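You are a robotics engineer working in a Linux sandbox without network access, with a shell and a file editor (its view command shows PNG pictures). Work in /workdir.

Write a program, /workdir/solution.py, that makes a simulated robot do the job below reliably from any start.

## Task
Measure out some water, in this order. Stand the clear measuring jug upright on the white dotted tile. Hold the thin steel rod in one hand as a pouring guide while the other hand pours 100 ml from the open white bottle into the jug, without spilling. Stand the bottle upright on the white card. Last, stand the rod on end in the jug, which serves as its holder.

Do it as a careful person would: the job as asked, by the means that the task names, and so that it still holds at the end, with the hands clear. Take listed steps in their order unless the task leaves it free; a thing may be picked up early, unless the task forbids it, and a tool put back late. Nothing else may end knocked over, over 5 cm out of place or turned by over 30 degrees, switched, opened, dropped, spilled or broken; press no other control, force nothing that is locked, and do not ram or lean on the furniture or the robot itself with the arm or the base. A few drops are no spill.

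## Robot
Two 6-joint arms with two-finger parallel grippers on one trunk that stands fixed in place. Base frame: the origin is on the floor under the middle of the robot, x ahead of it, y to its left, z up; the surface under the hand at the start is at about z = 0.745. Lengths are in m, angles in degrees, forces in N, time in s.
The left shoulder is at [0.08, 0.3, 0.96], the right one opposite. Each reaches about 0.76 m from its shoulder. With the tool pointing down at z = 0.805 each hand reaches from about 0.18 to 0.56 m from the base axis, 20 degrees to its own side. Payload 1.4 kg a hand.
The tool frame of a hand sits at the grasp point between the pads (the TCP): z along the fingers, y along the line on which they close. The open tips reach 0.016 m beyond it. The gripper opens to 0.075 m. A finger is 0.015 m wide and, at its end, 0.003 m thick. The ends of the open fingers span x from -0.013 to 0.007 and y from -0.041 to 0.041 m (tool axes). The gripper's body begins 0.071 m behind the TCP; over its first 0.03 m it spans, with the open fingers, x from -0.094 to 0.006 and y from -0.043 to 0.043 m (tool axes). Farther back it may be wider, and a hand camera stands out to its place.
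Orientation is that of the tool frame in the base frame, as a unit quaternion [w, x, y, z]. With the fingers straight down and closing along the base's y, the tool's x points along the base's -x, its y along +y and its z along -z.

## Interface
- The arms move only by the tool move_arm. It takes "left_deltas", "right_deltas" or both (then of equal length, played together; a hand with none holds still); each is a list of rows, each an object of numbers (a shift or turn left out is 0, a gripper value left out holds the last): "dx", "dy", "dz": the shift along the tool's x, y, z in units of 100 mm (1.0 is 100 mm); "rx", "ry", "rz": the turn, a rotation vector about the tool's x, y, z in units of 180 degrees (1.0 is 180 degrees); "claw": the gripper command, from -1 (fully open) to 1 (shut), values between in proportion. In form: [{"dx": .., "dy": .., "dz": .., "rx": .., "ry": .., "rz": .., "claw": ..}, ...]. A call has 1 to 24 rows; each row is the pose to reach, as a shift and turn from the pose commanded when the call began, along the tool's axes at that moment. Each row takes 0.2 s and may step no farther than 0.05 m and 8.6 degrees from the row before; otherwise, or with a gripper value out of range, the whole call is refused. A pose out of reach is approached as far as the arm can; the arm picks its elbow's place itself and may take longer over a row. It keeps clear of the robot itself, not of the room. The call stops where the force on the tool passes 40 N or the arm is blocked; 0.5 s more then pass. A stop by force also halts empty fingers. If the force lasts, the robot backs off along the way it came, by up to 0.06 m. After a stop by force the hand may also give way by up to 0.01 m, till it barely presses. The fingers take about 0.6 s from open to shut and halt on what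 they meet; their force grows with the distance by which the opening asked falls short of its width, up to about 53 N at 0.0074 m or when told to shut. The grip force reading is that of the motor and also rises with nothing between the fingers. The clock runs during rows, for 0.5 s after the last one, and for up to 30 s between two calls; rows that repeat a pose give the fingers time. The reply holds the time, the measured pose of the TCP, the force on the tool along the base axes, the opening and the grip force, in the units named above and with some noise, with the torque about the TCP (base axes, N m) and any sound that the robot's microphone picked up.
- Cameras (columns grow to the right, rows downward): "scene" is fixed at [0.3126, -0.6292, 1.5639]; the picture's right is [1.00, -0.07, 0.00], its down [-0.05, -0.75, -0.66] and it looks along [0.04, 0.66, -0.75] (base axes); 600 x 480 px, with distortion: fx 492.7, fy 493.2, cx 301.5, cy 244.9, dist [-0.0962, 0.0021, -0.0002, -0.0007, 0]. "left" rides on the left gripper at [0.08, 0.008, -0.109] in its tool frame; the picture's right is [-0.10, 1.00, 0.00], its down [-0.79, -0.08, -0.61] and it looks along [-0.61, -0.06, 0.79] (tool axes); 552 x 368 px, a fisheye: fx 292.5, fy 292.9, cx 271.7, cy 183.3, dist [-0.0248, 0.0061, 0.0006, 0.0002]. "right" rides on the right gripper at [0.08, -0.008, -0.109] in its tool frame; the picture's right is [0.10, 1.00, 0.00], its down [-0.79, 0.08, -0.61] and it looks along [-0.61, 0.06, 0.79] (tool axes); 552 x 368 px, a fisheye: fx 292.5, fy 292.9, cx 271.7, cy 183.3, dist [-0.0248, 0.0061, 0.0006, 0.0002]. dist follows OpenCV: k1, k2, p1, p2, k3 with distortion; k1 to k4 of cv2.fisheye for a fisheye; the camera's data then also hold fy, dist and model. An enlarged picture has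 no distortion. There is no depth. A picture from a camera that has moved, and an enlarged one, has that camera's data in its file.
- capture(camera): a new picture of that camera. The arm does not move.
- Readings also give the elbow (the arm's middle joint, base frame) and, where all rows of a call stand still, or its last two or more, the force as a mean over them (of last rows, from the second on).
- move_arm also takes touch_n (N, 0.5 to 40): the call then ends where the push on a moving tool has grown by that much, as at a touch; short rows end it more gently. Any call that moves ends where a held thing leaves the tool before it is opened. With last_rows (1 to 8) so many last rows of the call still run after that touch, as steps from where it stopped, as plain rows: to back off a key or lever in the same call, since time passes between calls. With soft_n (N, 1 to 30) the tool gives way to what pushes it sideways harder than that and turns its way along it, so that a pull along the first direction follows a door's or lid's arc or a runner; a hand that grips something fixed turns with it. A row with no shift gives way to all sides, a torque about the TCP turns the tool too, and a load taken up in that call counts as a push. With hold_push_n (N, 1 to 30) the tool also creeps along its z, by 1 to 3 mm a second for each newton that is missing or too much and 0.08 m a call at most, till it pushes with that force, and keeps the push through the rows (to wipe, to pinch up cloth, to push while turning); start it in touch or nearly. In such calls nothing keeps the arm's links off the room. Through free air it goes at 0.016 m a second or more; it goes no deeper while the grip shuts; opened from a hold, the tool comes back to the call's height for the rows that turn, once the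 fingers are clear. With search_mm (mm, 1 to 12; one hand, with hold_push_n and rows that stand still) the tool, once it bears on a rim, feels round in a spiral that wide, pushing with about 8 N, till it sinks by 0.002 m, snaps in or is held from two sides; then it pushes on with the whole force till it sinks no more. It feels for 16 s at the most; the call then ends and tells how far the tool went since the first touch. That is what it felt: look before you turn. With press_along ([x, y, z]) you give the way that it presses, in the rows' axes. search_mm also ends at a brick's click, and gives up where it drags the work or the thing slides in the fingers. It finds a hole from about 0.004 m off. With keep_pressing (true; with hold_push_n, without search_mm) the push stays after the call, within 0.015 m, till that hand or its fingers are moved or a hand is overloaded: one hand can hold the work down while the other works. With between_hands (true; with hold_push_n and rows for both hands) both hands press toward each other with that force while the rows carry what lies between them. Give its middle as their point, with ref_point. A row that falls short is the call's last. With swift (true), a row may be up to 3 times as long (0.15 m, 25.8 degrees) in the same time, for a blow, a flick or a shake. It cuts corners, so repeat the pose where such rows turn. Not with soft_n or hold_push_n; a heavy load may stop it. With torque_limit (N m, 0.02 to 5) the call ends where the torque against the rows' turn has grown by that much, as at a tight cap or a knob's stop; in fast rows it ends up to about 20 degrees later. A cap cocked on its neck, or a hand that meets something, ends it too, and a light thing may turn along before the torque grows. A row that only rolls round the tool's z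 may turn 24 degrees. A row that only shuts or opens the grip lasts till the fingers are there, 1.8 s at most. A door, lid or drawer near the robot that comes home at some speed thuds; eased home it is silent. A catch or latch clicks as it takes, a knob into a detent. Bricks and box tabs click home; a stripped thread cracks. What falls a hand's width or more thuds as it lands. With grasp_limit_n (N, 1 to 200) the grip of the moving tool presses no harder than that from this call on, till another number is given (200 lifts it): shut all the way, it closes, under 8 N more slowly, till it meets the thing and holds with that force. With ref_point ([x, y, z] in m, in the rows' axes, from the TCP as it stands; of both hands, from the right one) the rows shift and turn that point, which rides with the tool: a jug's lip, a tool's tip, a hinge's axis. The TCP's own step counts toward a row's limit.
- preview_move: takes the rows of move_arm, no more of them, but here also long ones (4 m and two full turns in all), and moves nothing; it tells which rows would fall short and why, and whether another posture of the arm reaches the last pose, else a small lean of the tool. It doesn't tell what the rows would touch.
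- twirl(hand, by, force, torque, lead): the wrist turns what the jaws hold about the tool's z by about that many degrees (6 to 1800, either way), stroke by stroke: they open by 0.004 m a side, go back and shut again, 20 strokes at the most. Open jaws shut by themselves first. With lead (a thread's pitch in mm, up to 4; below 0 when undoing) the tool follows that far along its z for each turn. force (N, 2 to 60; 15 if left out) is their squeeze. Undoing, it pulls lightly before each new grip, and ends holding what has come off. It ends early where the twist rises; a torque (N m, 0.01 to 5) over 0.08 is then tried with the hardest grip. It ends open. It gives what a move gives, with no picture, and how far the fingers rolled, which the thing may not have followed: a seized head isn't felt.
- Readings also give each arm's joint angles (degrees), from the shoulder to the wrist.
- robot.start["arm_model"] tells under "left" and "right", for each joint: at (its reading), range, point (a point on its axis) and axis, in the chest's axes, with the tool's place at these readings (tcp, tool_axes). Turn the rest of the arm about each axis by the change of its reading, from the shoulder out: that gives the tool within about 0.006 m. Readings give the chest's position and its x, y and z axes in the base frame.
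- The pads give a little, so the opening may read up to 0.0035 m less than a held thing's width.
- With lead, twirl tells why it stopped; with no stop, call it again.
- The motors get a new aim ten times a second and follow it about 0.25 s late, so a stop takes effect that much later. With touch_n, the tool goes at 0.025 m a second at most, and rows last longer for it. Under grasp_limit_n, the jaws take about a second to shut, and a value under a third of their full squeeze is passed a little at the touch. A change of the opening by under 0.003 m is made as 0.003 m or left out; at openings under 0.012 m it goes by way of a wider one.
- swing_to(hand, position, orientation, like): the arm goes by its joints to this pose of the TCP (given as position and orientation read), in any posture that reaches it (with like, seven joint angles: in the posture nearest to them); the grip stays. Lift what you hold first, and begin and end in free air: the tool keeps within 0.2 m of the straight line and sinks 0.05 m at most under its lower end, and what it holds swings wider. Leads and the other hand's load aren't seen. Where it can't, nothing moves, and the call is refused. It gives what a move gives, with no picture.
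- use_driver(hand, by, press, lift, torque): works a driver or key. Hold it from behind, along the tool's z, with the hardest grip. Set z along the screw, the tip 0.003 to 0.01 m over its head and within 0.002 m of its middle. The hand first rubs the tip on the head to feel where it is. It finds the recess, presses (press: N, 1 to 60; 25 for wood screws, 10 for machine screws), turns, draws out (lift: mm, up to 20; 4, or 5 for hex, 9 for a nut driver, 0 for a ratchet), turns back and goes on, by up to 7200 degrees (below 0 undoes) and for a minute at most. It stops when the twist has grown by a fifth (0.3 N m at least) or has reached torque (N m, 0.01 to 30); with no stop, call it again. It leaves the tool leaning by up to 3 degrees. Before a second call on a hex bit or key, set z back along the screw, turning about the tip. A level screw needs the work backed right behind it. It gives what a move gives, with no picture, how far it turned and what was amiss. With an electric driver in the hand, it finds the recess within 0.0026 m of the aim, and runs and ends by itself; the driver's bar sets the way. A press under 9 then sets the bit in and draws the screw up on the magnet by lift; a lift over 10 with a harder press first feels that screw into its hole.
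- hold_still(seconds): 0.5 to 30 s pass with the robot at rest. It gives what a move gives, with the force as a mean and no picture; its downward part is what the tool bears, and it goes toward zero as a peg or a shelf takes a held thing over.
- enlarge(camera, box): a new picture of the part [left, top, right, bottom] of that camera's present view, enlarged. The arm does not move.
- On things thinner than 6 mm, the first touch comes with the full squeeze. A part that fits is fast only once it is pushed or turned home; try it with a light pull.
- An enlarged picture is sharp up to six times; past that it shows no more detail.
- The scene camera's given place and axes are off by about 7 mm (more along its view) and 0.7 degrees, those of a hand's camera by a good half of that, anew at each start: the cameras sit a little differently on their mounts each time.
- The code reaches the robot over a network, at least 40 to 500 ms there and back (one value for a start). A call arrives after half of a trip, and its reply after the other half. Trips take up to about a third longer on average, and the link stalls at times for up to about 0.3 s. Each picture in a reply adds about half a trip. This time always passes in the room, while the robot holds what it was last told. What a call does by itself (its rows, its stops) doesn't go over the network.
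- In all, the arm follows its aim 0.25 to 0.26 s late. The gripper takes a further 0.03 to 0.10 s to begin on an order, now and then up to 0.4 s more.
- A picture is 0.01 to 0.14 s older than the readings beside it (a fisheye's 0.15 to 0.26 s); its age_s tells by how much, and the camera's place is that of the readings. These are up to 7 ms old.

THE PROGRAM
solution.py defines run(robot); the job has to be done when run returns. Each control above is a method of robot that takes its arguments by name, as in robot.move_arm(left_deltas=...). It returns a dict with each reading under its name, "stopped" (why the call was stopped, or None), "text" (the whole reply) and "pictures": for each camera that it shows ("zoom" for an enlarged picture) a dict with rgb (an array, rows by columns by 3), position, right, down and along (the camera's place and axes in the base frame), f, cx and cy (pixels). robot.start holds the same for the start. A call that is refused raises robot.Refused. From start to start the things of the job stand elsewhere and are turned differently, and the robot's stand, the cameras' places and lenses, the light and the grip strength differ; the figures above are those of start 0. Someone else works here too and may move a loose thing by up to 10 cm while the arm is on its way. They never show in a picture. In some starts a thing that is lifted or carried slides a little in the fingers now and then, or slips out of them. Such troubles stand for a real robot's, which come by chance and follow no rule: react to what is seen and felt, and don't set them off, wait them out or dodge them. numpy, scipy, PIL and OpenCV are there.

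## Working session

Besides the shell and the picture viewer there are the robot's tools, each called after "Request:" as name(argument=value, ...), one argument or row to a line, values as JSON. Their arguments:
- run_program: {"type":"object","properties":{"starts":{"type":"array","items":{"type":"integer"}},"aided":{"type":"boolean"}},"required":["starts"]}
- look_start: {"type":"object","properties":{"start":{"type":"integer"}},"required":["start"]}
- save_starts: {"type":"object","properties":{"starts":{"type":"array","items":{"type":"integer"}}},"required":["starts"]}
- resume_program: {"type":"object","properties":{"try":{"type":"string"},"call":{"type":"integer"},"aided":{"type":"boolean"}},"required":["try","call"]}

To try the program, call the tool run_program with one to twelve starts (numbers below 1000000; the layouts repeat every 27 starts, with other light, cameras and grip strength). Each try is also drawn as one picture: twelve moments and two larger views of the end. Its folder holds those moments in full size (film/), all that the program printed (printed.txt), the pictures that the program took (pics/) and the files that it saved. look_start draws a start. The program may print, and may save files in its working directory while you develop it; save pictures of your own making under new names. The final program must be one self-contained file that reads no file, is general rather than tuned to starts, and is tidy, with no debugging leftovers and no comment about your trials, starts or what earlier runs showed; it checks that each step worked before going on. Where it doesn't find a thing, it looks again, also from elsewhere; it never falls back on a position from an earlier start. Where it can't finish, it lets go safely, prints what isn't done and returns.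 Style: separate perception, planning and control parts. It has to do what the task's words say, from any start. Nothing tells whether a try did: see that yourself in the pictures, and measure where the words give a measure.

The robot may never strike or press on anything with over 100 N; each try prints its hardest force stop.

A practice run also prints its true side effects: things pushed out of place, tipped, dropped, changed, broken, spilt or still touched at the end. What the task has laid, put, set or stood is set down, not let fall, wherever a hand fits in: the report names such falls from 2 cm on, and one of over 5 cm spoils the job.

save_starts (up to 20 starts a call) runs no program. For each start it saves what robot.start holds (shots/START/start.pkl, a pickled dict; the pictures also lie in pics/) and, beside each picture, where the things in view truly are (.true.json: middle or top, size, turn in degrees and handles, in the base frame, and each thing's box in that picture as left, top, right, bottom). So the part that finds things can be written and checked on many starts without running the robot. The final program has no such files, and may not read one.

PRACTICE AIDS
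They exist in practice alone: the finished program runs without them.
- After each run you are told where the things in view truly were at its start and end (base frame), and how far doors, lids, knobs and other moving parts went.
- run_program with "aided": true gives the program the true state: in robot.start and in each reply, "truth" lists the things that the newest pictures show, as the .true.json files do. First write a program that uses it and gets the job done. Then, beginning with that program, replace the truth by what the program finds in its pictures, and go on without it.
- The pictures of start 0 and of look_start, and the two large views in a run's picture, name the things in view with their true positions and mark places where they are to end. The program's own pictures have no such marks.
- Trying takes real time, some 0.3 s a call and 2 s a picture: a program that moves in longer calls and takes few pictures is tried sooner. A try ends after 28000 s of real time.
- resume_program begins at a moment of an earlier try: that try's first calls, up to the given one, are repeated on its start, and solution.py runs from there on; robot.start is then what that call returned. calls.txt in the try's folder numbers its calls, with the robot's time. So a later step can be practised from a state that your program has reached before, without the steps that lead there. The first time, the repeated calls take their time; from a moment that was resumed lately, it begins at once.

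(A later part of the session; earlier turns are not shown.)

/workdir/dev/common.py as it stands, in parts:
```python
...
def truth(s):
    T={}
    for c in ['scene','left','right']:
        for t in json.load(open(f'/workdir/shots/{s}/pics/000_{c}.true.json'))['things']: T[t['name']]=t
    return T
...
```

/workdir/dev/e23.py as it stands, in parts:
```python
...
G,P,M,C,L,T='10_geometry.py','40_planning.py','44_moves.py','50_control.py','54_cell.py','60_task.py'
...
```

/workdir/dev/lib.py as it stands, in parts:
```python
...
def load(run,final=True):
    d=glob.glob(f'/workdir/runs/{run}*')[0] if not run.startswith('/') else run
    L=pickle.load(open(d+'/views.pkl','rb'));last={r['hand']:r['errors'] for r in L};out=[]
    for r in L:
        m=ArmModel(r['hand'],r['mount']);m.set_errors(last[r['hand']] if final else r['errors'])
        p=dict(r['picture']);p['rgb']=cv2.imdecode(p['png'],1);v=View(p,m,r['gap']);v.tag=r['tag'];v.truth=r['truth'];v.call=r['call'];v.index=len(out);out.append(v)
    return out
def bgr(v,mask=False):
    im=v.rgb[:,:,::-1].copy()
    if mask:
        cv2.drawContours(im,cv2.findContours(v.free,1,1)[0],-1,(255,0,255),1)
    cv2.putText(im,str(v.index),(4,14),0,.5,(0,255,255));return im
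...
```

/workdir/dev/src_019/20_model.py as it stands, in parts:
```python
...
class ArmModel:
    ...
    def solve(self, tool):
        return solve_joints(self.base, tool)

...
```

```bash
cd /workdir && head -36 runs/020_start44/printed.txt | cut -c1-200; for s in 29 34 36 48 41 45 39; do echo == $s; grep "Trouble\|stop\]\|in hand jug\|settle.*jug\|  turn" runs/020_start$s/printed.txt | head -12 | cut -c1-170; done
```

```text
[92 t143 v49] calibrate 19 1.1 0.7
[92 t143 v49] tile [0.0051 0.0044 0.    ] err [0. 0. 8.] yaw -35/-36 tilt 0.0/0
[92 t143 v49] find bottle 26 0.55 err [ 1. -1.  0.] yaw 0/-42 tilt 0.0/0
[92 t143 v49] find card 26 0.81 err [-0.  2.  1.] yaw 112/112 tilt 0.0/0
[92 t143 v49] find rod 26 0.37 err [-11.  -1.  -2.] yaw 89/87 tilt 91.6/0
[92 t143 v49] find jug 26 0.24 err [24. -3.  1.] yaw 0/166 tilt 0.0/0
[92 t143 v49]   turn err [24. -2.  1.] yaw 2/166 tilt 0.0/0
[92 t143 v49] == done get_bearings
[102 t181 v55] find jug 6 0.25 err [27.  1.  1.] yaw 0/165 tilt 0.0/0
[102 t181 v55]   turn err [-1.  4.  1.] yaw 168/165 tilt 0.0/0
[115 t196 v63] find jug 6 0.27 err [-2.  3.  1.] yaw 168/165 tilt 0.0/0
[115 t196 v63]   turn err [-2.  3.  1.] yaw 168/165 tilt 0.0/0
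[117 t202 v63] grip left (0.042,) 0.0421 0.1 [-2.2, 3.1, 1.8]
[120 t212 v64] find jug 1 0.18 err [27.  1.  1.] yaw 0/165 tilt 0.0/0
[120 t212 v64] still there jug True
[125 t221 v64] grip left (0,) 0.0078 60.3 [-3.5, 1.1, 0.5]
[128 t226 v64]   settle left jug [-7, 3, -21] [0, 1, 0]
[136 t240 v64]   settle left jug [1, -2, 8] [1, 0, 0]
[146 t253 v68] tile [0.0051 0.0044 0.    ] err [-1.  2.  8.] yaw -35/-36 tilt 0.0/0
[159 t272 v75] in hand jug 0.29 change [0.4 3.7 1. ] [ 2.8 -0.6  1.1] err [-0.  0.  0.] yaw 154/154 tilt 1.1/1
[166 t287 v75] grip left (0.042,) 0.0416 0.1 [-0.4, 1.9, -0.6]
[176 t303 v81] find jug 6 0.11 err [-18.  30.   1.] yaw 158/161 tilt 0.0/0
[192 t330 v87] find jug 4 0.15 err [ 37. -28. -15.] yaw 0/161 tilt 0.0/0
[222 t398 v97] find jug 8 0.10 err [249. 427. -15.] yaw 0/161 tilt 0.0/0
[263 t490 v112] find jug 12 0.10 err [250. 425. -15.] yaw 0/161 tilt 0.0/0
Trouble in standing the jug on the tile: the jug is not to be seen.
[279 t520 v117] find jug 4 0.13 err [ 273. -225.  -15.] yaw 0/161 tilt 0.0/0
[302 t569 v126] find jug 8 0.12 err [ -33. -229.  -15.] yaw 0/161 tilt 0.0/0
[345 t665 v142] find jug 12 0.11 err [247. 428. -15.] yaw 0/161 tilt 0.0/0
Trouble in standing the jug on the tile: the jug is not to be seen.
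[363 t698 v148] find jug 4 0.11 err [ -3. 557. -15.] yaw 0/161 tilt 0.0/0
[391 t755 v158] find jug 8 0.10 err [250. 429. -15.] yaw 0/161 tilt 0.0/0
[438 t859 v176] find jug 12 0.14 err [-52. 656. -15.] yaw 0/161 tilt 0.0/0
Trouble in standing the jug on the tile: the jug is not to be seen.
[452 t887 v180] find jug 4 0.20 err [-45. 620. -15.] yaw 0/161 tilt 0.0/0
[452 t887 v180]   turn err [-68. 631. -15.] yaw 128/161 tilt 0.0/0
== 29
[87 t126 v47]   turn err [-1. -1.  1.] yaw -103/-102 tilt 0.0/0
[96 t163 v53]   turn err [1. 1. 1.] yaw -101/-102 tilt 0.0/0
[110 t192 v54]   settle left jug [-7, 3, -28] [-1, 0, -1]
[127 t219 v61] in hand jug 0.37 change [-0.5  2.3 -2.1] [ 4.1 -0.2  1.1] err [ 2.  0. -0.] yaw -154/-158 tilt 1.3/2
[131 t228 v61]   settle left jug [0, -1, 7] [0, 0, -1]
[143 t249 v67]   turn err [2. 1. 1.] yaw -150/-153 tilt 0.0/0
Trouble in pouring the water along the rod: the rod did not swing into line.
Trouble in pouring the water along the rod: the rod did not swing into line.
[463 t817 v184]   turn err [0. 2. 1.] yaw -153/-153 tilt 0.0/0
== 34
[87 t144 v47]   turn err [27. -9.  1.] yaw -4/154 tilt 0.0/0
[97 t186 v53]   turn err [1. 0. 1.] yaw 156/154 tilt 0.0/0
[111 t224 v60]   turn err [-0. -1.  1.] yaw 156/154 tilt 0.0/0
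[124 t254 v60]   settle left jug [-6, 4, -16] [0, 0, 0]
[141 t286 v67] in hand jug 0.35 change [0.2 2.4 0. ] [ 1.7 -0.1  0.6] err [ 1. -1.  0.] yaw 155/156 tilt 1.4/2
[159 t321 v73]   turn err [-0.  0.  1.] yaw 158/158 tilt 0.0/0
Trouble in pouring the water along the rod: the right arm finds no way.
[386 t807 v157]   turn err [-0.  0.  1.] yaw 156/158 tilt 0.0/0
== 36
[86 t113 v47]   turn err [-4.  1.  1.] yaw -78/-78 tilt 0.0/0
[95 t153 v53]   turn err [-1.  1.  1.] yaw -76/-78 tilt 0.0/0
[107 t177 v54]   settle right jug [-5, -2, -16] [-1, 0, -2]
[114 t188 v54]   settle right jug [0, 3, 6] [1, 2, 2]
[131 t226 v61] in hand jug 0.20 change [ 0.   5.8 -1.5] [2.8 0.3 1.8] err [ 0.  0. -1.] yaw 169/170 tilt 0.7/1
[150 t257 v67]   turn err [-0. -0.  1.] yaw 172/173 tilt 0.0/0
[474 t737 v194]   turn err [ 1. -1.  1.] yaw 172/173 tilt 0.0/0
== 48
[88 t114 v47]   turn err [-4. 14.  1.] yaw 7/-48 tilt 0.0/0
[97 t148 v53]   turn err [-0.  1.  1.] yaw -48/-48 tilt 0.0/0
[112 t174 v54]   settle left jug [-8, 2, -13] [1, 0, 3]
[116 t180 v54]   settle left jug [-2, 1, 6] [-1, 0, 3]
[130 t209 v61] in hand jug 0.17 change [1.9 1.1 0.6] [-0.9 -0.1  0.2] err [ 2.  3. -4.] yaw -37/-36 tilt 1.2/2
[152 t242 v70]   turn err [1. 4. 1.] yaw -25/-37 tilt 0.0/0
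Trouble in pouring the water along the rod: the rod is no longer where it was.
[508 t843 v209]   turn err [-0.  0.  1.] yaw -31/-34 tilt 0.0/0
Trouble in standing the rod in the jug: the rod is not to be seen in the jug.
== 41
[87 t109 v47]   turn err [-2. -1.  1.] yaw 93/96 tilt 0.0/0
[96 t145 v53]   turn err [-1. -2.  1.] yaw 94/96 tilt 0.0/0
[109 t168 v54]   settle left jug [-7, 3, -19] [0, 0, 1]
[125 t190 v61] in hand jug 0.16 change [ 6.8 -6.3 -2.3] [-3.9  0.8 -3.4] err [ 1.  5. -4.] yaw 73/70 tilt 0.8/0
[139 t213 v67]   turn err [ 1. -1.  1.] yaw 62/65 tilt 0.0/0
Trouble in pouring the water along the rod: the rod is no longer where it was.
[447 t692 v186]   turn err [-1.  1.  1.] yaw 68/65 tilt 0.0/0
== 45
[90 t110 v49]   turn err [-2.  1.  1.] yaw -78/-83 tilt 0.0/0
[100 t151 v55]   turn err [26.  5.  1.] yaw 48/171 tilt 0.0/0
[109 t162 v61]   turn err [ 1. -1.  1.] yaw 176/174 tilt 0.0/0
[120 t182 v62]   settle left jug [-6, 2, -22] [-1, -1, -2]
[137 t207 v69] in hand jug 0.42 change [-0.3  0.   1.3] [ 1.8 -0.7 -0.2] err [ 0. -1.  1.] yaw 171/170 tilt 2.1/2
[155 t234 v75]   turn err [0. 0. 1.] yaw 172/172 tilt 0.0/0
[175 t266 v80]   [stop] move_arm: stopped in row 5 (left hand): the held thing left the tool; the commanded pose is now the measured one [([-24.0, 36.0, 107.0, 40.0, -1.0
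Trouble in pouring the water along the rod: move_arm: stopped in row 5 (left hand): the held thing left the tool; the commanded pose is now the measured one.
[193 t297 v85]   [stop] move_arm: stopped in row 3 (left hand): the held thing left the tool; the commanded pose is now the measured one [([-22.0, 34.0, 107.0, 39.0, -1.0
Trouble in pouring the water along the rod: move_arm: stopped in row 3 (left hand): the held thing left the tool; the commanded pose is now the measured one.
[241 t369 v95]   [stop] move_arm: stopped in row 8 (left hand): the held thing left the tool; the commanded pose is now the measured one [([-14.0, 27.0, 111.0, 44.0, -0.0
Trouble in pouring the water along the rod: move_arm: stopped in row 8 (left hand): the held thing left the tool; the commanded pose is now the measured one.
== 39
[90 t118 v49]   turn err [ 2. -2.  1.] yaw 92/95 tilt 0.0/0
[99 t154 v55]   turn err [ 2. -2.  1.] yaw 101/93 tilt 0.0/0
[108 t163 v61]   turn err [ 2. -3.  1.] yaw 90/93 tilt 0.0/0
[121 t188 v62]   settle left jug [-5, 2, -17] [-1, 0, -1]
[137 t211 v69] in hand jug 0.30 change [-2.4  4.5  1.9] [ 2.6 -1.5  1.4] err [ 1. -1.  0.] yaw 72/75 tilt 1.4/2
[155 t241 v75]   turn err [0. 0. 1.] yaw 80/77 tilt 0.0/0
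[458 t707 v192]   turn err [ 0. -2.  1.] yaw 78/77 tilt 0.0/0
```

```bash
cd /workdir/dev && cat > q26.py <<'E'
from lib import *
run='020_start44';V=load(run);L=pickle.load(open(f'/workdir/runs/{run}/views.pkl','rb'))
for i in (64,68,75,76,77,78,80):
    t=V[i].truth['measuring jug'];print(i,V[i].call,t['call'],t['centre'],t['yaw'],t['tilt'],L[i]['held']['left'][2][:3,3],np.degrees(L[i]['held']['left'][2][:3,2]/57.3))
r=L[75];T=r['held']['left'][2];print('tool',T,'\njug in tool',r['held']['left'][1],np.degrees(V[75].model.solve(T)))
cv2.imwrite('/tmp/m.png',np.vstack([np.hstack([cv2.resize(bgr(V[i]),(450,380),interpolation=cv2.INTER_AREA) for i in I]) for I in ((70,72,74,75),(76,77,79,81))]))
E
python q26.py; sed -n 158,172p ../runs/020_start44/calls.txt | paste -s; ls ../runs/020_start44/film
```

```text
64 120 120 [0.62, 0.1, 0.817] 165.0 0 [0.5888 0.1447 0.9298] [ 0.7441  0.4453 -0.498 ]
68 146 146 [0.404, -0.115, 0.861] 154.0 1 [ 0.4077 -0.0637  0.9194] [ 0.8149  0.297  -0.4977]
75 159 159 [0.404, -0.116, 0.861] 154.0 1 [ 0.4075 -0.0642  0.9198] [ 0.8145  0.2979 -0.4978]
76 169 169 [0.416, -0.148, 0.833] 161.0 0 [ 0.4247 -0.1238  0.9561] [ 0.4787 -0.399  -0.782 ]
77 170 170 [0.416, -0.148, 0.833] 161.0 0 [ 0.4247 -0.1238  0.9561] [ 0.4787 -0.399  -0.782 ]
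78 172 172 [0.416, -0.148, 0.833] 161.0 0 [ 0.4578 -0.0146  0.9237] [ 0.2391 -0.8535 -0.4628]
80 175 175 [0.416, -0.148, 0.833] 161.0 0 [0.336  0.0011 0.9032] [ 0.3892 -0.386  -0.8363]
tool [[-0.437  -0.3815  0.8145  0.4075]
 [-0.2493  0.9215  0.2979 -0.0642]
 [-0.8642 -0.0728 -0.4978  0.9198]
 [ 0.      0.      0.      1.    ]] 
jug in tool [[ 0.3093  0.3978 -0.8638  0.1195]
 [ 0.7053 -0.7053 -0.0722 -0.0494]
 [-0.6379 -0.5868 -0.4987  0.0609]
 [ 0.      0.      0.      1.    ]] [-61.0963  41.3174  73.2622  50.3853  58.2159 -76.8616]
158 271.9 s move_arm	159 272.4 s capture	160 278.1 s move_arm	161 279.5 s move_arm	162 280.9 s move_arm	163 282.3 s move_arm	164 283.7 s move_arm	165 285.7 s move_arm	166 287.3 s move_arm	167 289.3 s move_arm	168 292.6 s move_arm	169 292.9 s capture	170 293.3 s enlarge	171 298.8 s move_arm	172 299.1 s capture
00_0s.png
01_47s.png
02_98s.png
03_172s.png
04_264s.png
05_421s.png
06_647s.png
07_849s.png
08_1056s.png
09_1233s.png
10_1526s.png
11_1871s.png
```

View /tmp/m.png

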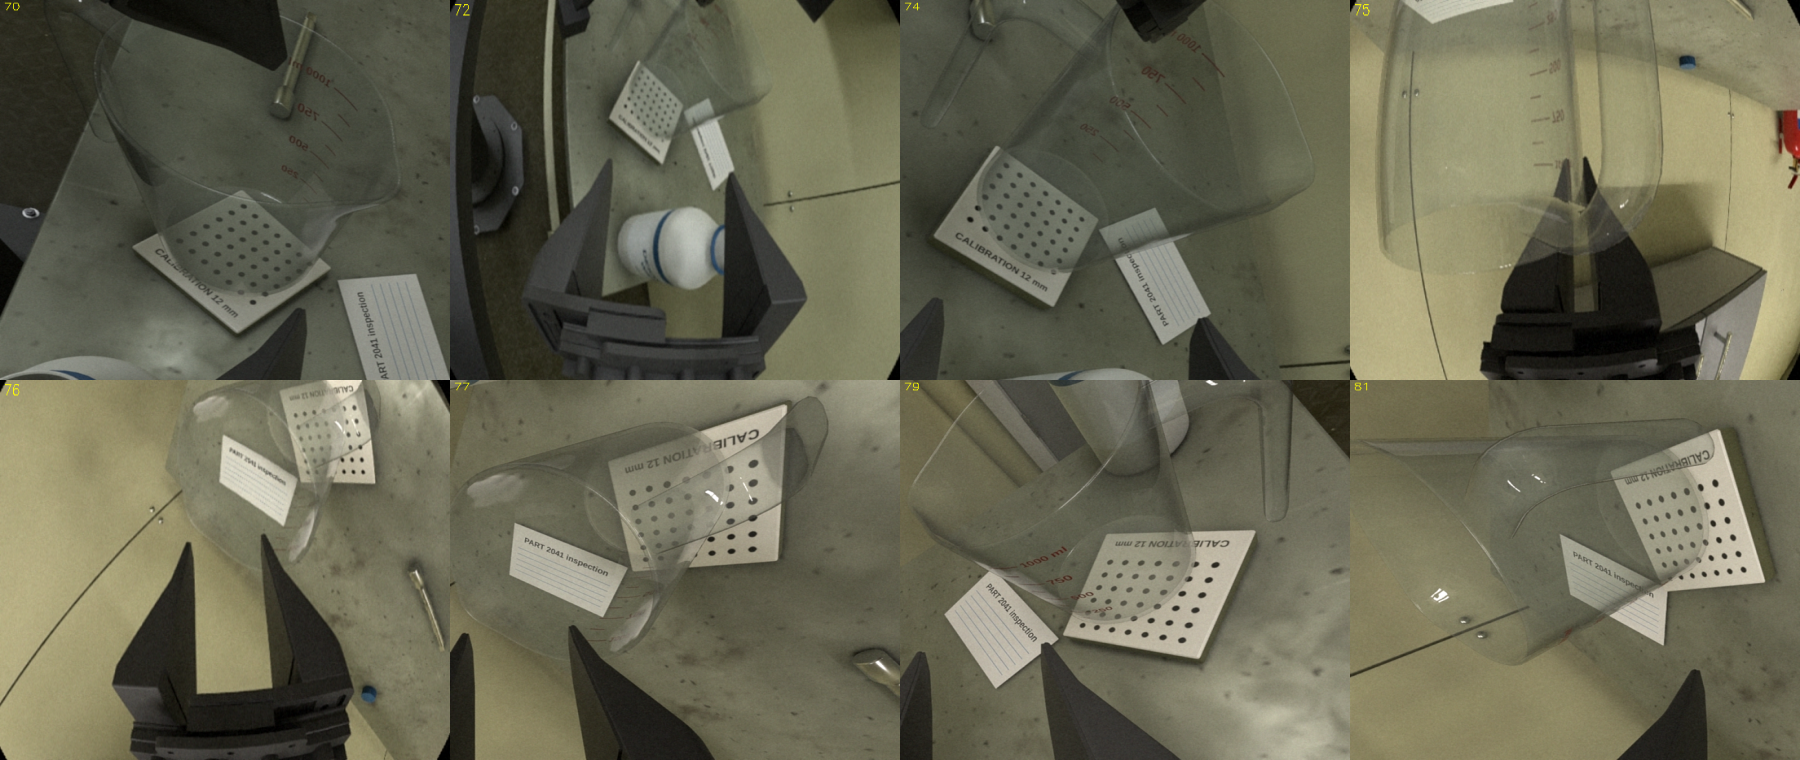

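```bash
cd /workdir && wc -l src/*.py dev/rec.py && cat src/60_task.py
```

```text
    22 src/00_head.py
   117 src/10_geometry.py
   136 src/20_model.py
    85 src/25_things.py
   107 src/30_views.py
   108 src/32_tile.py
    94 src/34_outlines.py
   220 src/36_finding.py
    74 src/38_water.py
   242 src/40_planning.py
   276 src/44_moves.py
   186 src/50_control.py
   323 src/54_cell.py
   327 src/60_task.py
    74 dev/rec.py
  2391 total
# ======================================================================================
# The job
# ======================================================================================

WANTED = 100.0  # millilitres
LAST_SIPS = 25.0  # for the last millilitres the bottle is tipped only for a moment at a time
READY_TILT = rad(50)  # no water runs yet
TRIES = 8


class Job(Cell):
    def __init__(self, robot):
        super().__init__(robot)
        self.depth = 0.0  # of the water in the jug
        self.tilt = READY_TILT  # the bottle can be tipped this far before more water runs
        self.steps = {self.get_bearings: "finding the things",
                      self.stand_jug: "standing the jug on the tile",
                      self.pour_water: "pouring the water along the rod",
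                      self.stand_bottle: "standing the bottle on the card",
                      self.stand_rod: "standing the rod in the jug"}
        self.done = set()

    def work(self):
        """Do the steps in their order, each till it has worked or has gone wrong too often."""
        failures, troubled = dict.fromkeys(self.steps, 0), False
        while len(self.done) < len(self.steps) and max(failures.values()) < TRIES:
            step = next(step for step in self.steps if step not in self.done)
            try:
                if troubled:
                    self.recover()
                troubled = False
                step()
                self.done.add(step)
            except Trouble as trouble:
                print(f"Trouble in {self.steps[step]}: {trouble}.")
                failures[step] += 1
                troubled = True

    def finish(self):
        """Put down whatever is still in hand, and tell what is not done."""
        for arm in self.arms[::-1] * 2:
            try:
                self.recover()
                if arm.held:
                    self.put_back(arm)
                self.park(arm)
            except Trouble as trouble:
                print(f"Trouble in clearing the {arm.name} hand: {trouble}.")
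        for step, words in self.steps.items():
            if step not in self.done:
                print(f"Not done: {words}.")
        print(f"The jug holds about {jug_volume(self.depth):.0f} ml.")

    # ---------------------------------------------------------------- the jug

    def plan_jug(self):
        """The arm that is to move the jug, and its grasp."""
        plans = [(plan_jug_grasp(self.space(arm, ["jug"], alone=True), self.scene["jug"], self.scene.place("tile")), arm)
                 for arm in self.arms]
        plans = [(plan[0] + 0.3 * (arm is self.left), arm, plan[1]) for plan, arm in plans if plan]
        if not plans:
            raise Trouble("neither hand can take the jug to the tile")
        return max(plans, key=lambda plan: plan[0])[1:]

    def take_jug(self):
        if "jug" not in self.scene.poses:
            self.search("jug")
        self.locate("jug", self.nearest(self.scene.place("jug")))
        arm, grasp = self.plan_jug()
        self.park(self.other(arm))
        self.take(arm, "jug", self.scene["jug"] @ grasp)
        self.lift(arm)
        return arm

    def jug_off_tile(self):
        return norm(self.scene.place("jug") - self.scene.place("tile"))

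    def stand_jug(self):
        for arm in self.arms:
            if arm.held and not (arm.held == "jug" and self.plan_carry(arm, self.scene.place("tile"))):
                self.put_back(arm)
                self.park(arm)
        arm = next((arm for arm in self.arms if arm.held), None) or self.take_jug()
        helper, place = self.other(arm), self.scene.place("tile")
        pose = self.carry(arm, place)
        self.locate_tile(helper)
        if norm(self.scene.place("tile") - place) > 0.008:
            raise Trouble("the tile has been moved")
        self.check_hold(arm)
        self.set_down(arm, pose)
        self.locate("jug", arm)
        self.park(arm)
        if self.jug_off_tile() > 0.012:
            raise Trouble("the jug does not stand in the middle of the tile")

    def check_jug(self, arm):
        """Make sure that the jug still stands on the tile."""
        self.locate("jug", arm)
        if self.jug_off_tile() > 0.018:
            self.done.discard(self.stand_jug)
            raise Trouble("the jug no longer stands on the tile")

    # ---------------------------------------------------------------- the pouring

    def take_rod(self):
        """Pick the rod up so that it points along the fingers."""
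        arm = self.left
        for _ in range(3):
            self.locate("rod", arm)
            tools = plan_rod_raising(self.space(arm, ["rod"]), self.scene["rod"])
            if tools is not None:
                break
            self.shift_rod()
        else:
            raise Trouble("there is no room to raise the rod")
        self.take(arm, "rod", tools[0], lightly=True)
        arm.in_hand = ROD_IN_LINE
        arm.glide(*tools[1:], step=0.012, swing=rad(4))
        arm.settle(0.002, 2)
        arm.grip(0)
        self.lift(arm)
        self.park(arm)
        if self.check_hold(arm) < 0.8 * GOOD_MATCH["rod"] or tilt_of(inverse(ROD_IN_LINE) @ arm.in_hand) > rad(20):
            self.put_back(arm)
            raise Trouble("the rod did not swing into line")

    def shift_rod(self):
        arm = self.left
        plan = plan_rod_shift(self.space(arm, ["rod"]), self.scene)
        if plan is None:
            raise Trouble("the rod cannot be picked up")
        pinch, tool, way = plan
        self.take(arm, "rod", pinch)
        self.lift(arm)
        arm.haul(*way)
        self.set_down(arm, raised(tool, 0.002) @ arm.in_hand)

    def holds_rod_in_line(self):
        if self.left.held and tilt_of(self.left.in_hand) < rad(120):
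            self.put_back(self.left)
        return bool(self.left.held)

    def plan_pours(self, bottle_in_hand):
        guiding, pouring = (self.space(arm, ["bottle"], alone=True) for arm in self.arms)
        dots = apply(self.scene.dots(), TILE_DOTS)
        dots = dots[norm(dots - self.scene.place("jug")) < 0.04]
        return guided_pours(guiding, pouring, self.scene["jug"], bottle_in_hand, self.left.in_hand, dots)

    def take_bottle(self, to_pour):
        arm = self.right
        self.locate("card", arm)
        self.locate("bottle", arm)
        tools = bottle_grasps(self.space(arm, ["bottle"]), self.scene["bottle"], self.scene.place("card"))
        for ways in (4, 1) if to_pour else (0,):
            for tool in tools:
                if not ways or len(self.plan_pours(inverse(tool) @ self.scene["bottle"])) >= ways:
                    self.take(arm, "bottle", tool)
                    self.lift(arm)
                    return self.check_hold(arm)
        raise Trouble("there is no grasp of the bottle that would do")

    def choose_pour(self):
        """The pour, the pose of the hand with the rod, and the way by which the bottle gets there."""
        left, right = self.left, self.right
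        for pour, turned, guide in self.plan_pours(right.in_hand):
            waiting = self.space(left).as_obstacle(left.model.solve(backed(guide, ROD_ENTRY)))
            way = self.space(right, alone=True).with_obstacles(waiting).level_way(right.aim, pour.bottle(0.0) @ inverse(turned))
            if way:
                right.in_hand = turned
                return pour, guide, way
        self.put_back(right)
        raise Trouble("there is no way to pour")

    def line_up(self):
        """Bring the rod into the jug's mouth and the bottle beside the jug. Returns the pour."""
        left, right, jug = self.left, self.right, self.scene["jug"]
        pour, guide, way = self.choose_pour()
        ready = left.model.solve(backed(guide, ROD_ENTRY))
        self.go(left, ready)
        if not still_there("jug", [left.look()], self.scene):
            self.check_jug(left)
            if apart("jug", self.scene["jug"], jug) > 0.006:
                raise Trouble("the jug has been moved")
            self.go(left, ready)
        right.haul(*way)
        self.check_hold(right)
        left.glide(guide)
        left.settle()
        left.relax()
        return pour

    @property
    def missing(self):
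        return WANTED - jug_volume(self.depth)

    def tip(self, pour, tilt):
        arm = self.right
        start = tilt_of(arm.aim @ arm.in_hand)
        arm.glide(*pour.bottle(np.linspace(start, tilt, 2 + int(abs(tilt - start) / rad(3)))[1:]) @ inverse(arm.in_hand), swing=rad(3))

    def read_level(self, gauge, picture):
        """Wait till the water in the jug is calm, and note its depth. Returns whether it could be seen."""
        readings = []
        for count in range(14):
            self.link.wait(2)
            reading = gauge.measure(picture())
            if reading is not None:
                readings.append(reading)
                depth = gauge.level(readings, count < 11)
                if depth is not None:
                    self.depth = depth
                    return True
        return False

    def dose(self, pour):
        """Tip the bottle further by portions, which get smaller as the jug fills."""
        left, right = self.left, self.right
        self.tip(pour, READY_TILT)
        right.settle()
        self.check_hold(right)
        wide = left.look()

        def picture():
            return left.zoom(wide, ring(self.scene.place("jug"), 0.06))

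        gauge = WaterGauge(picture(), self.scene.dots(), self.scene["jug"], self.depth)
        if gauge.usable.sum() < 10:
            raise Trouble("too few of the tile's dots show through the jug")
        self.tilt = max(READY_TILT, self.tilt - rad(3))
        while self.tilt < POUR_TILTS[-1]:
            if not (left.has("rod") and right.has("bottle")):
                raise Trouble("a hand has lost its hold")
            missing = self.missing
            if missing > LAST_SIPS:
                self.tilt = tilt_to_pour(self.tilt, min(0.6 * missing, 35))
                self.tip(pour, self.tilt)
            elif missing > 2.5:
                self.tip(pour, tilt_to_pour(self.tilt, missing))
                self.tip(pour, self.tilt - rad(3))
            if not self.read_level(gauge, picture):
                self.tip(pour, self.tilt - rad(10))
                if not self.read_level(gauge, picture):
                    raise Trouble("the water's level is not to be seen")
            if missing <= 2.5 and self.missing < 3.5:
                return
            if missing <= LAST_SIPS:
                self.tilt = tilt_to_pour(self.tilt, max(missing - self.missing, 3))
        raise Trouble("the bottle has run dry")

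    def pour_water(self):
        if not self.holds_rod_in_line():
            self.take_rod()
        if not self.right.held:
            self.take_bottle(True)
        pour = self.line_up()
        try:
            self.dose(pour)
        finally:
            self.tip(pour, 0.0)
            self.left.glide(backed(self.left.aim, ROD_ENTRY))

    # ---------------------------------------------------------------- the clearing up

    def bottle_stands_on_card(self):
        self.park(self.right)
        self.park(self.left)
        self.locate("bottle", self.right)
        self.locate("card", self.right)
        return (np.abs(apply(inverse(self.scene["card"]), self.scene.place("bottle"))[:2]) < CARD_HALF - 0.024).all()

    def stand_bottle(self):
        arm = self.right
        if arm.held and not self.plan_carry(arm, self.scene.place("card")):
            self.put_back(arm)
        if not arm.held:
            if self.bottle_stands_on_card():
                return
            self.take_bottle(False)
        pose = self.carry(arm, self.scene.place("card"))
        self.check_hold(arm)
        self.set_down(arm, pose)
        if not self.bottle_stands_on_card():
            raise Trouble("the bottle does not stand on the card")

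    def rod_stands_in_jug(self):
        views = []
        for arm in self.arms:
            views += self.observe(arm, "jug")
            self.park(arm)
        if not views:
            raise Trouble("there is no view into the jug")
        jug = refit("jug", views, self.scene["jug"], 0.005)[0]
        rod, match = find_rod_in_jug(views, jug, self.scene.poses.get("rod"))
        if match > ROD_IN_JUG_MATCH:
            self.scene.poses.update(jug=jug, rod=rod)
        return match > ROD_IN_JUG_MATCH

    def stand_rod(self):
        arm, helper = self.left, self.right
        if not self.holds_rod_in_line():
            beside = "rod" in self.scene.poses and apart("rod", self.scene["rod"], self.scene["jug"]) > 0.12
            if not beside and self.rod_stands_in_jug():
                return
            self.take_rod()
        self.park(arm)
        self.check_jug(helper)
        self.park(helper)
        plan = plan_rod_rest(self.space(arm), self.scene["jug"], arm.in_hand)
        if plan is None:
            raise Trouble("there is no way to stand the rod in the jug")
        above, inside = np.array(plan) @ arm.in_hand
        self.go(arm, arm.model.solve(plan[0]))
        self.check_hold(arm)
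        if apart("rod", plan[0] @ arm.in_hand, above) > 0.012:
            raise Trouble("the rod has slid in the fingers")
        arm.glide(above @ inverse(arm.in_hand))
        arm.settle()
        arm.glide(raised(inside, CARRY) @ inverse(arm.in_hand), step=0.012)
        self.set_down(arm, inside, ROD_RELEASE)
        if not self.rod_stands_in_jug():
            raise Trouble("the rod is not to be seen in the jug")


def run(robot):
    job = Job(robot)
    job.work()
    job.finish()
```

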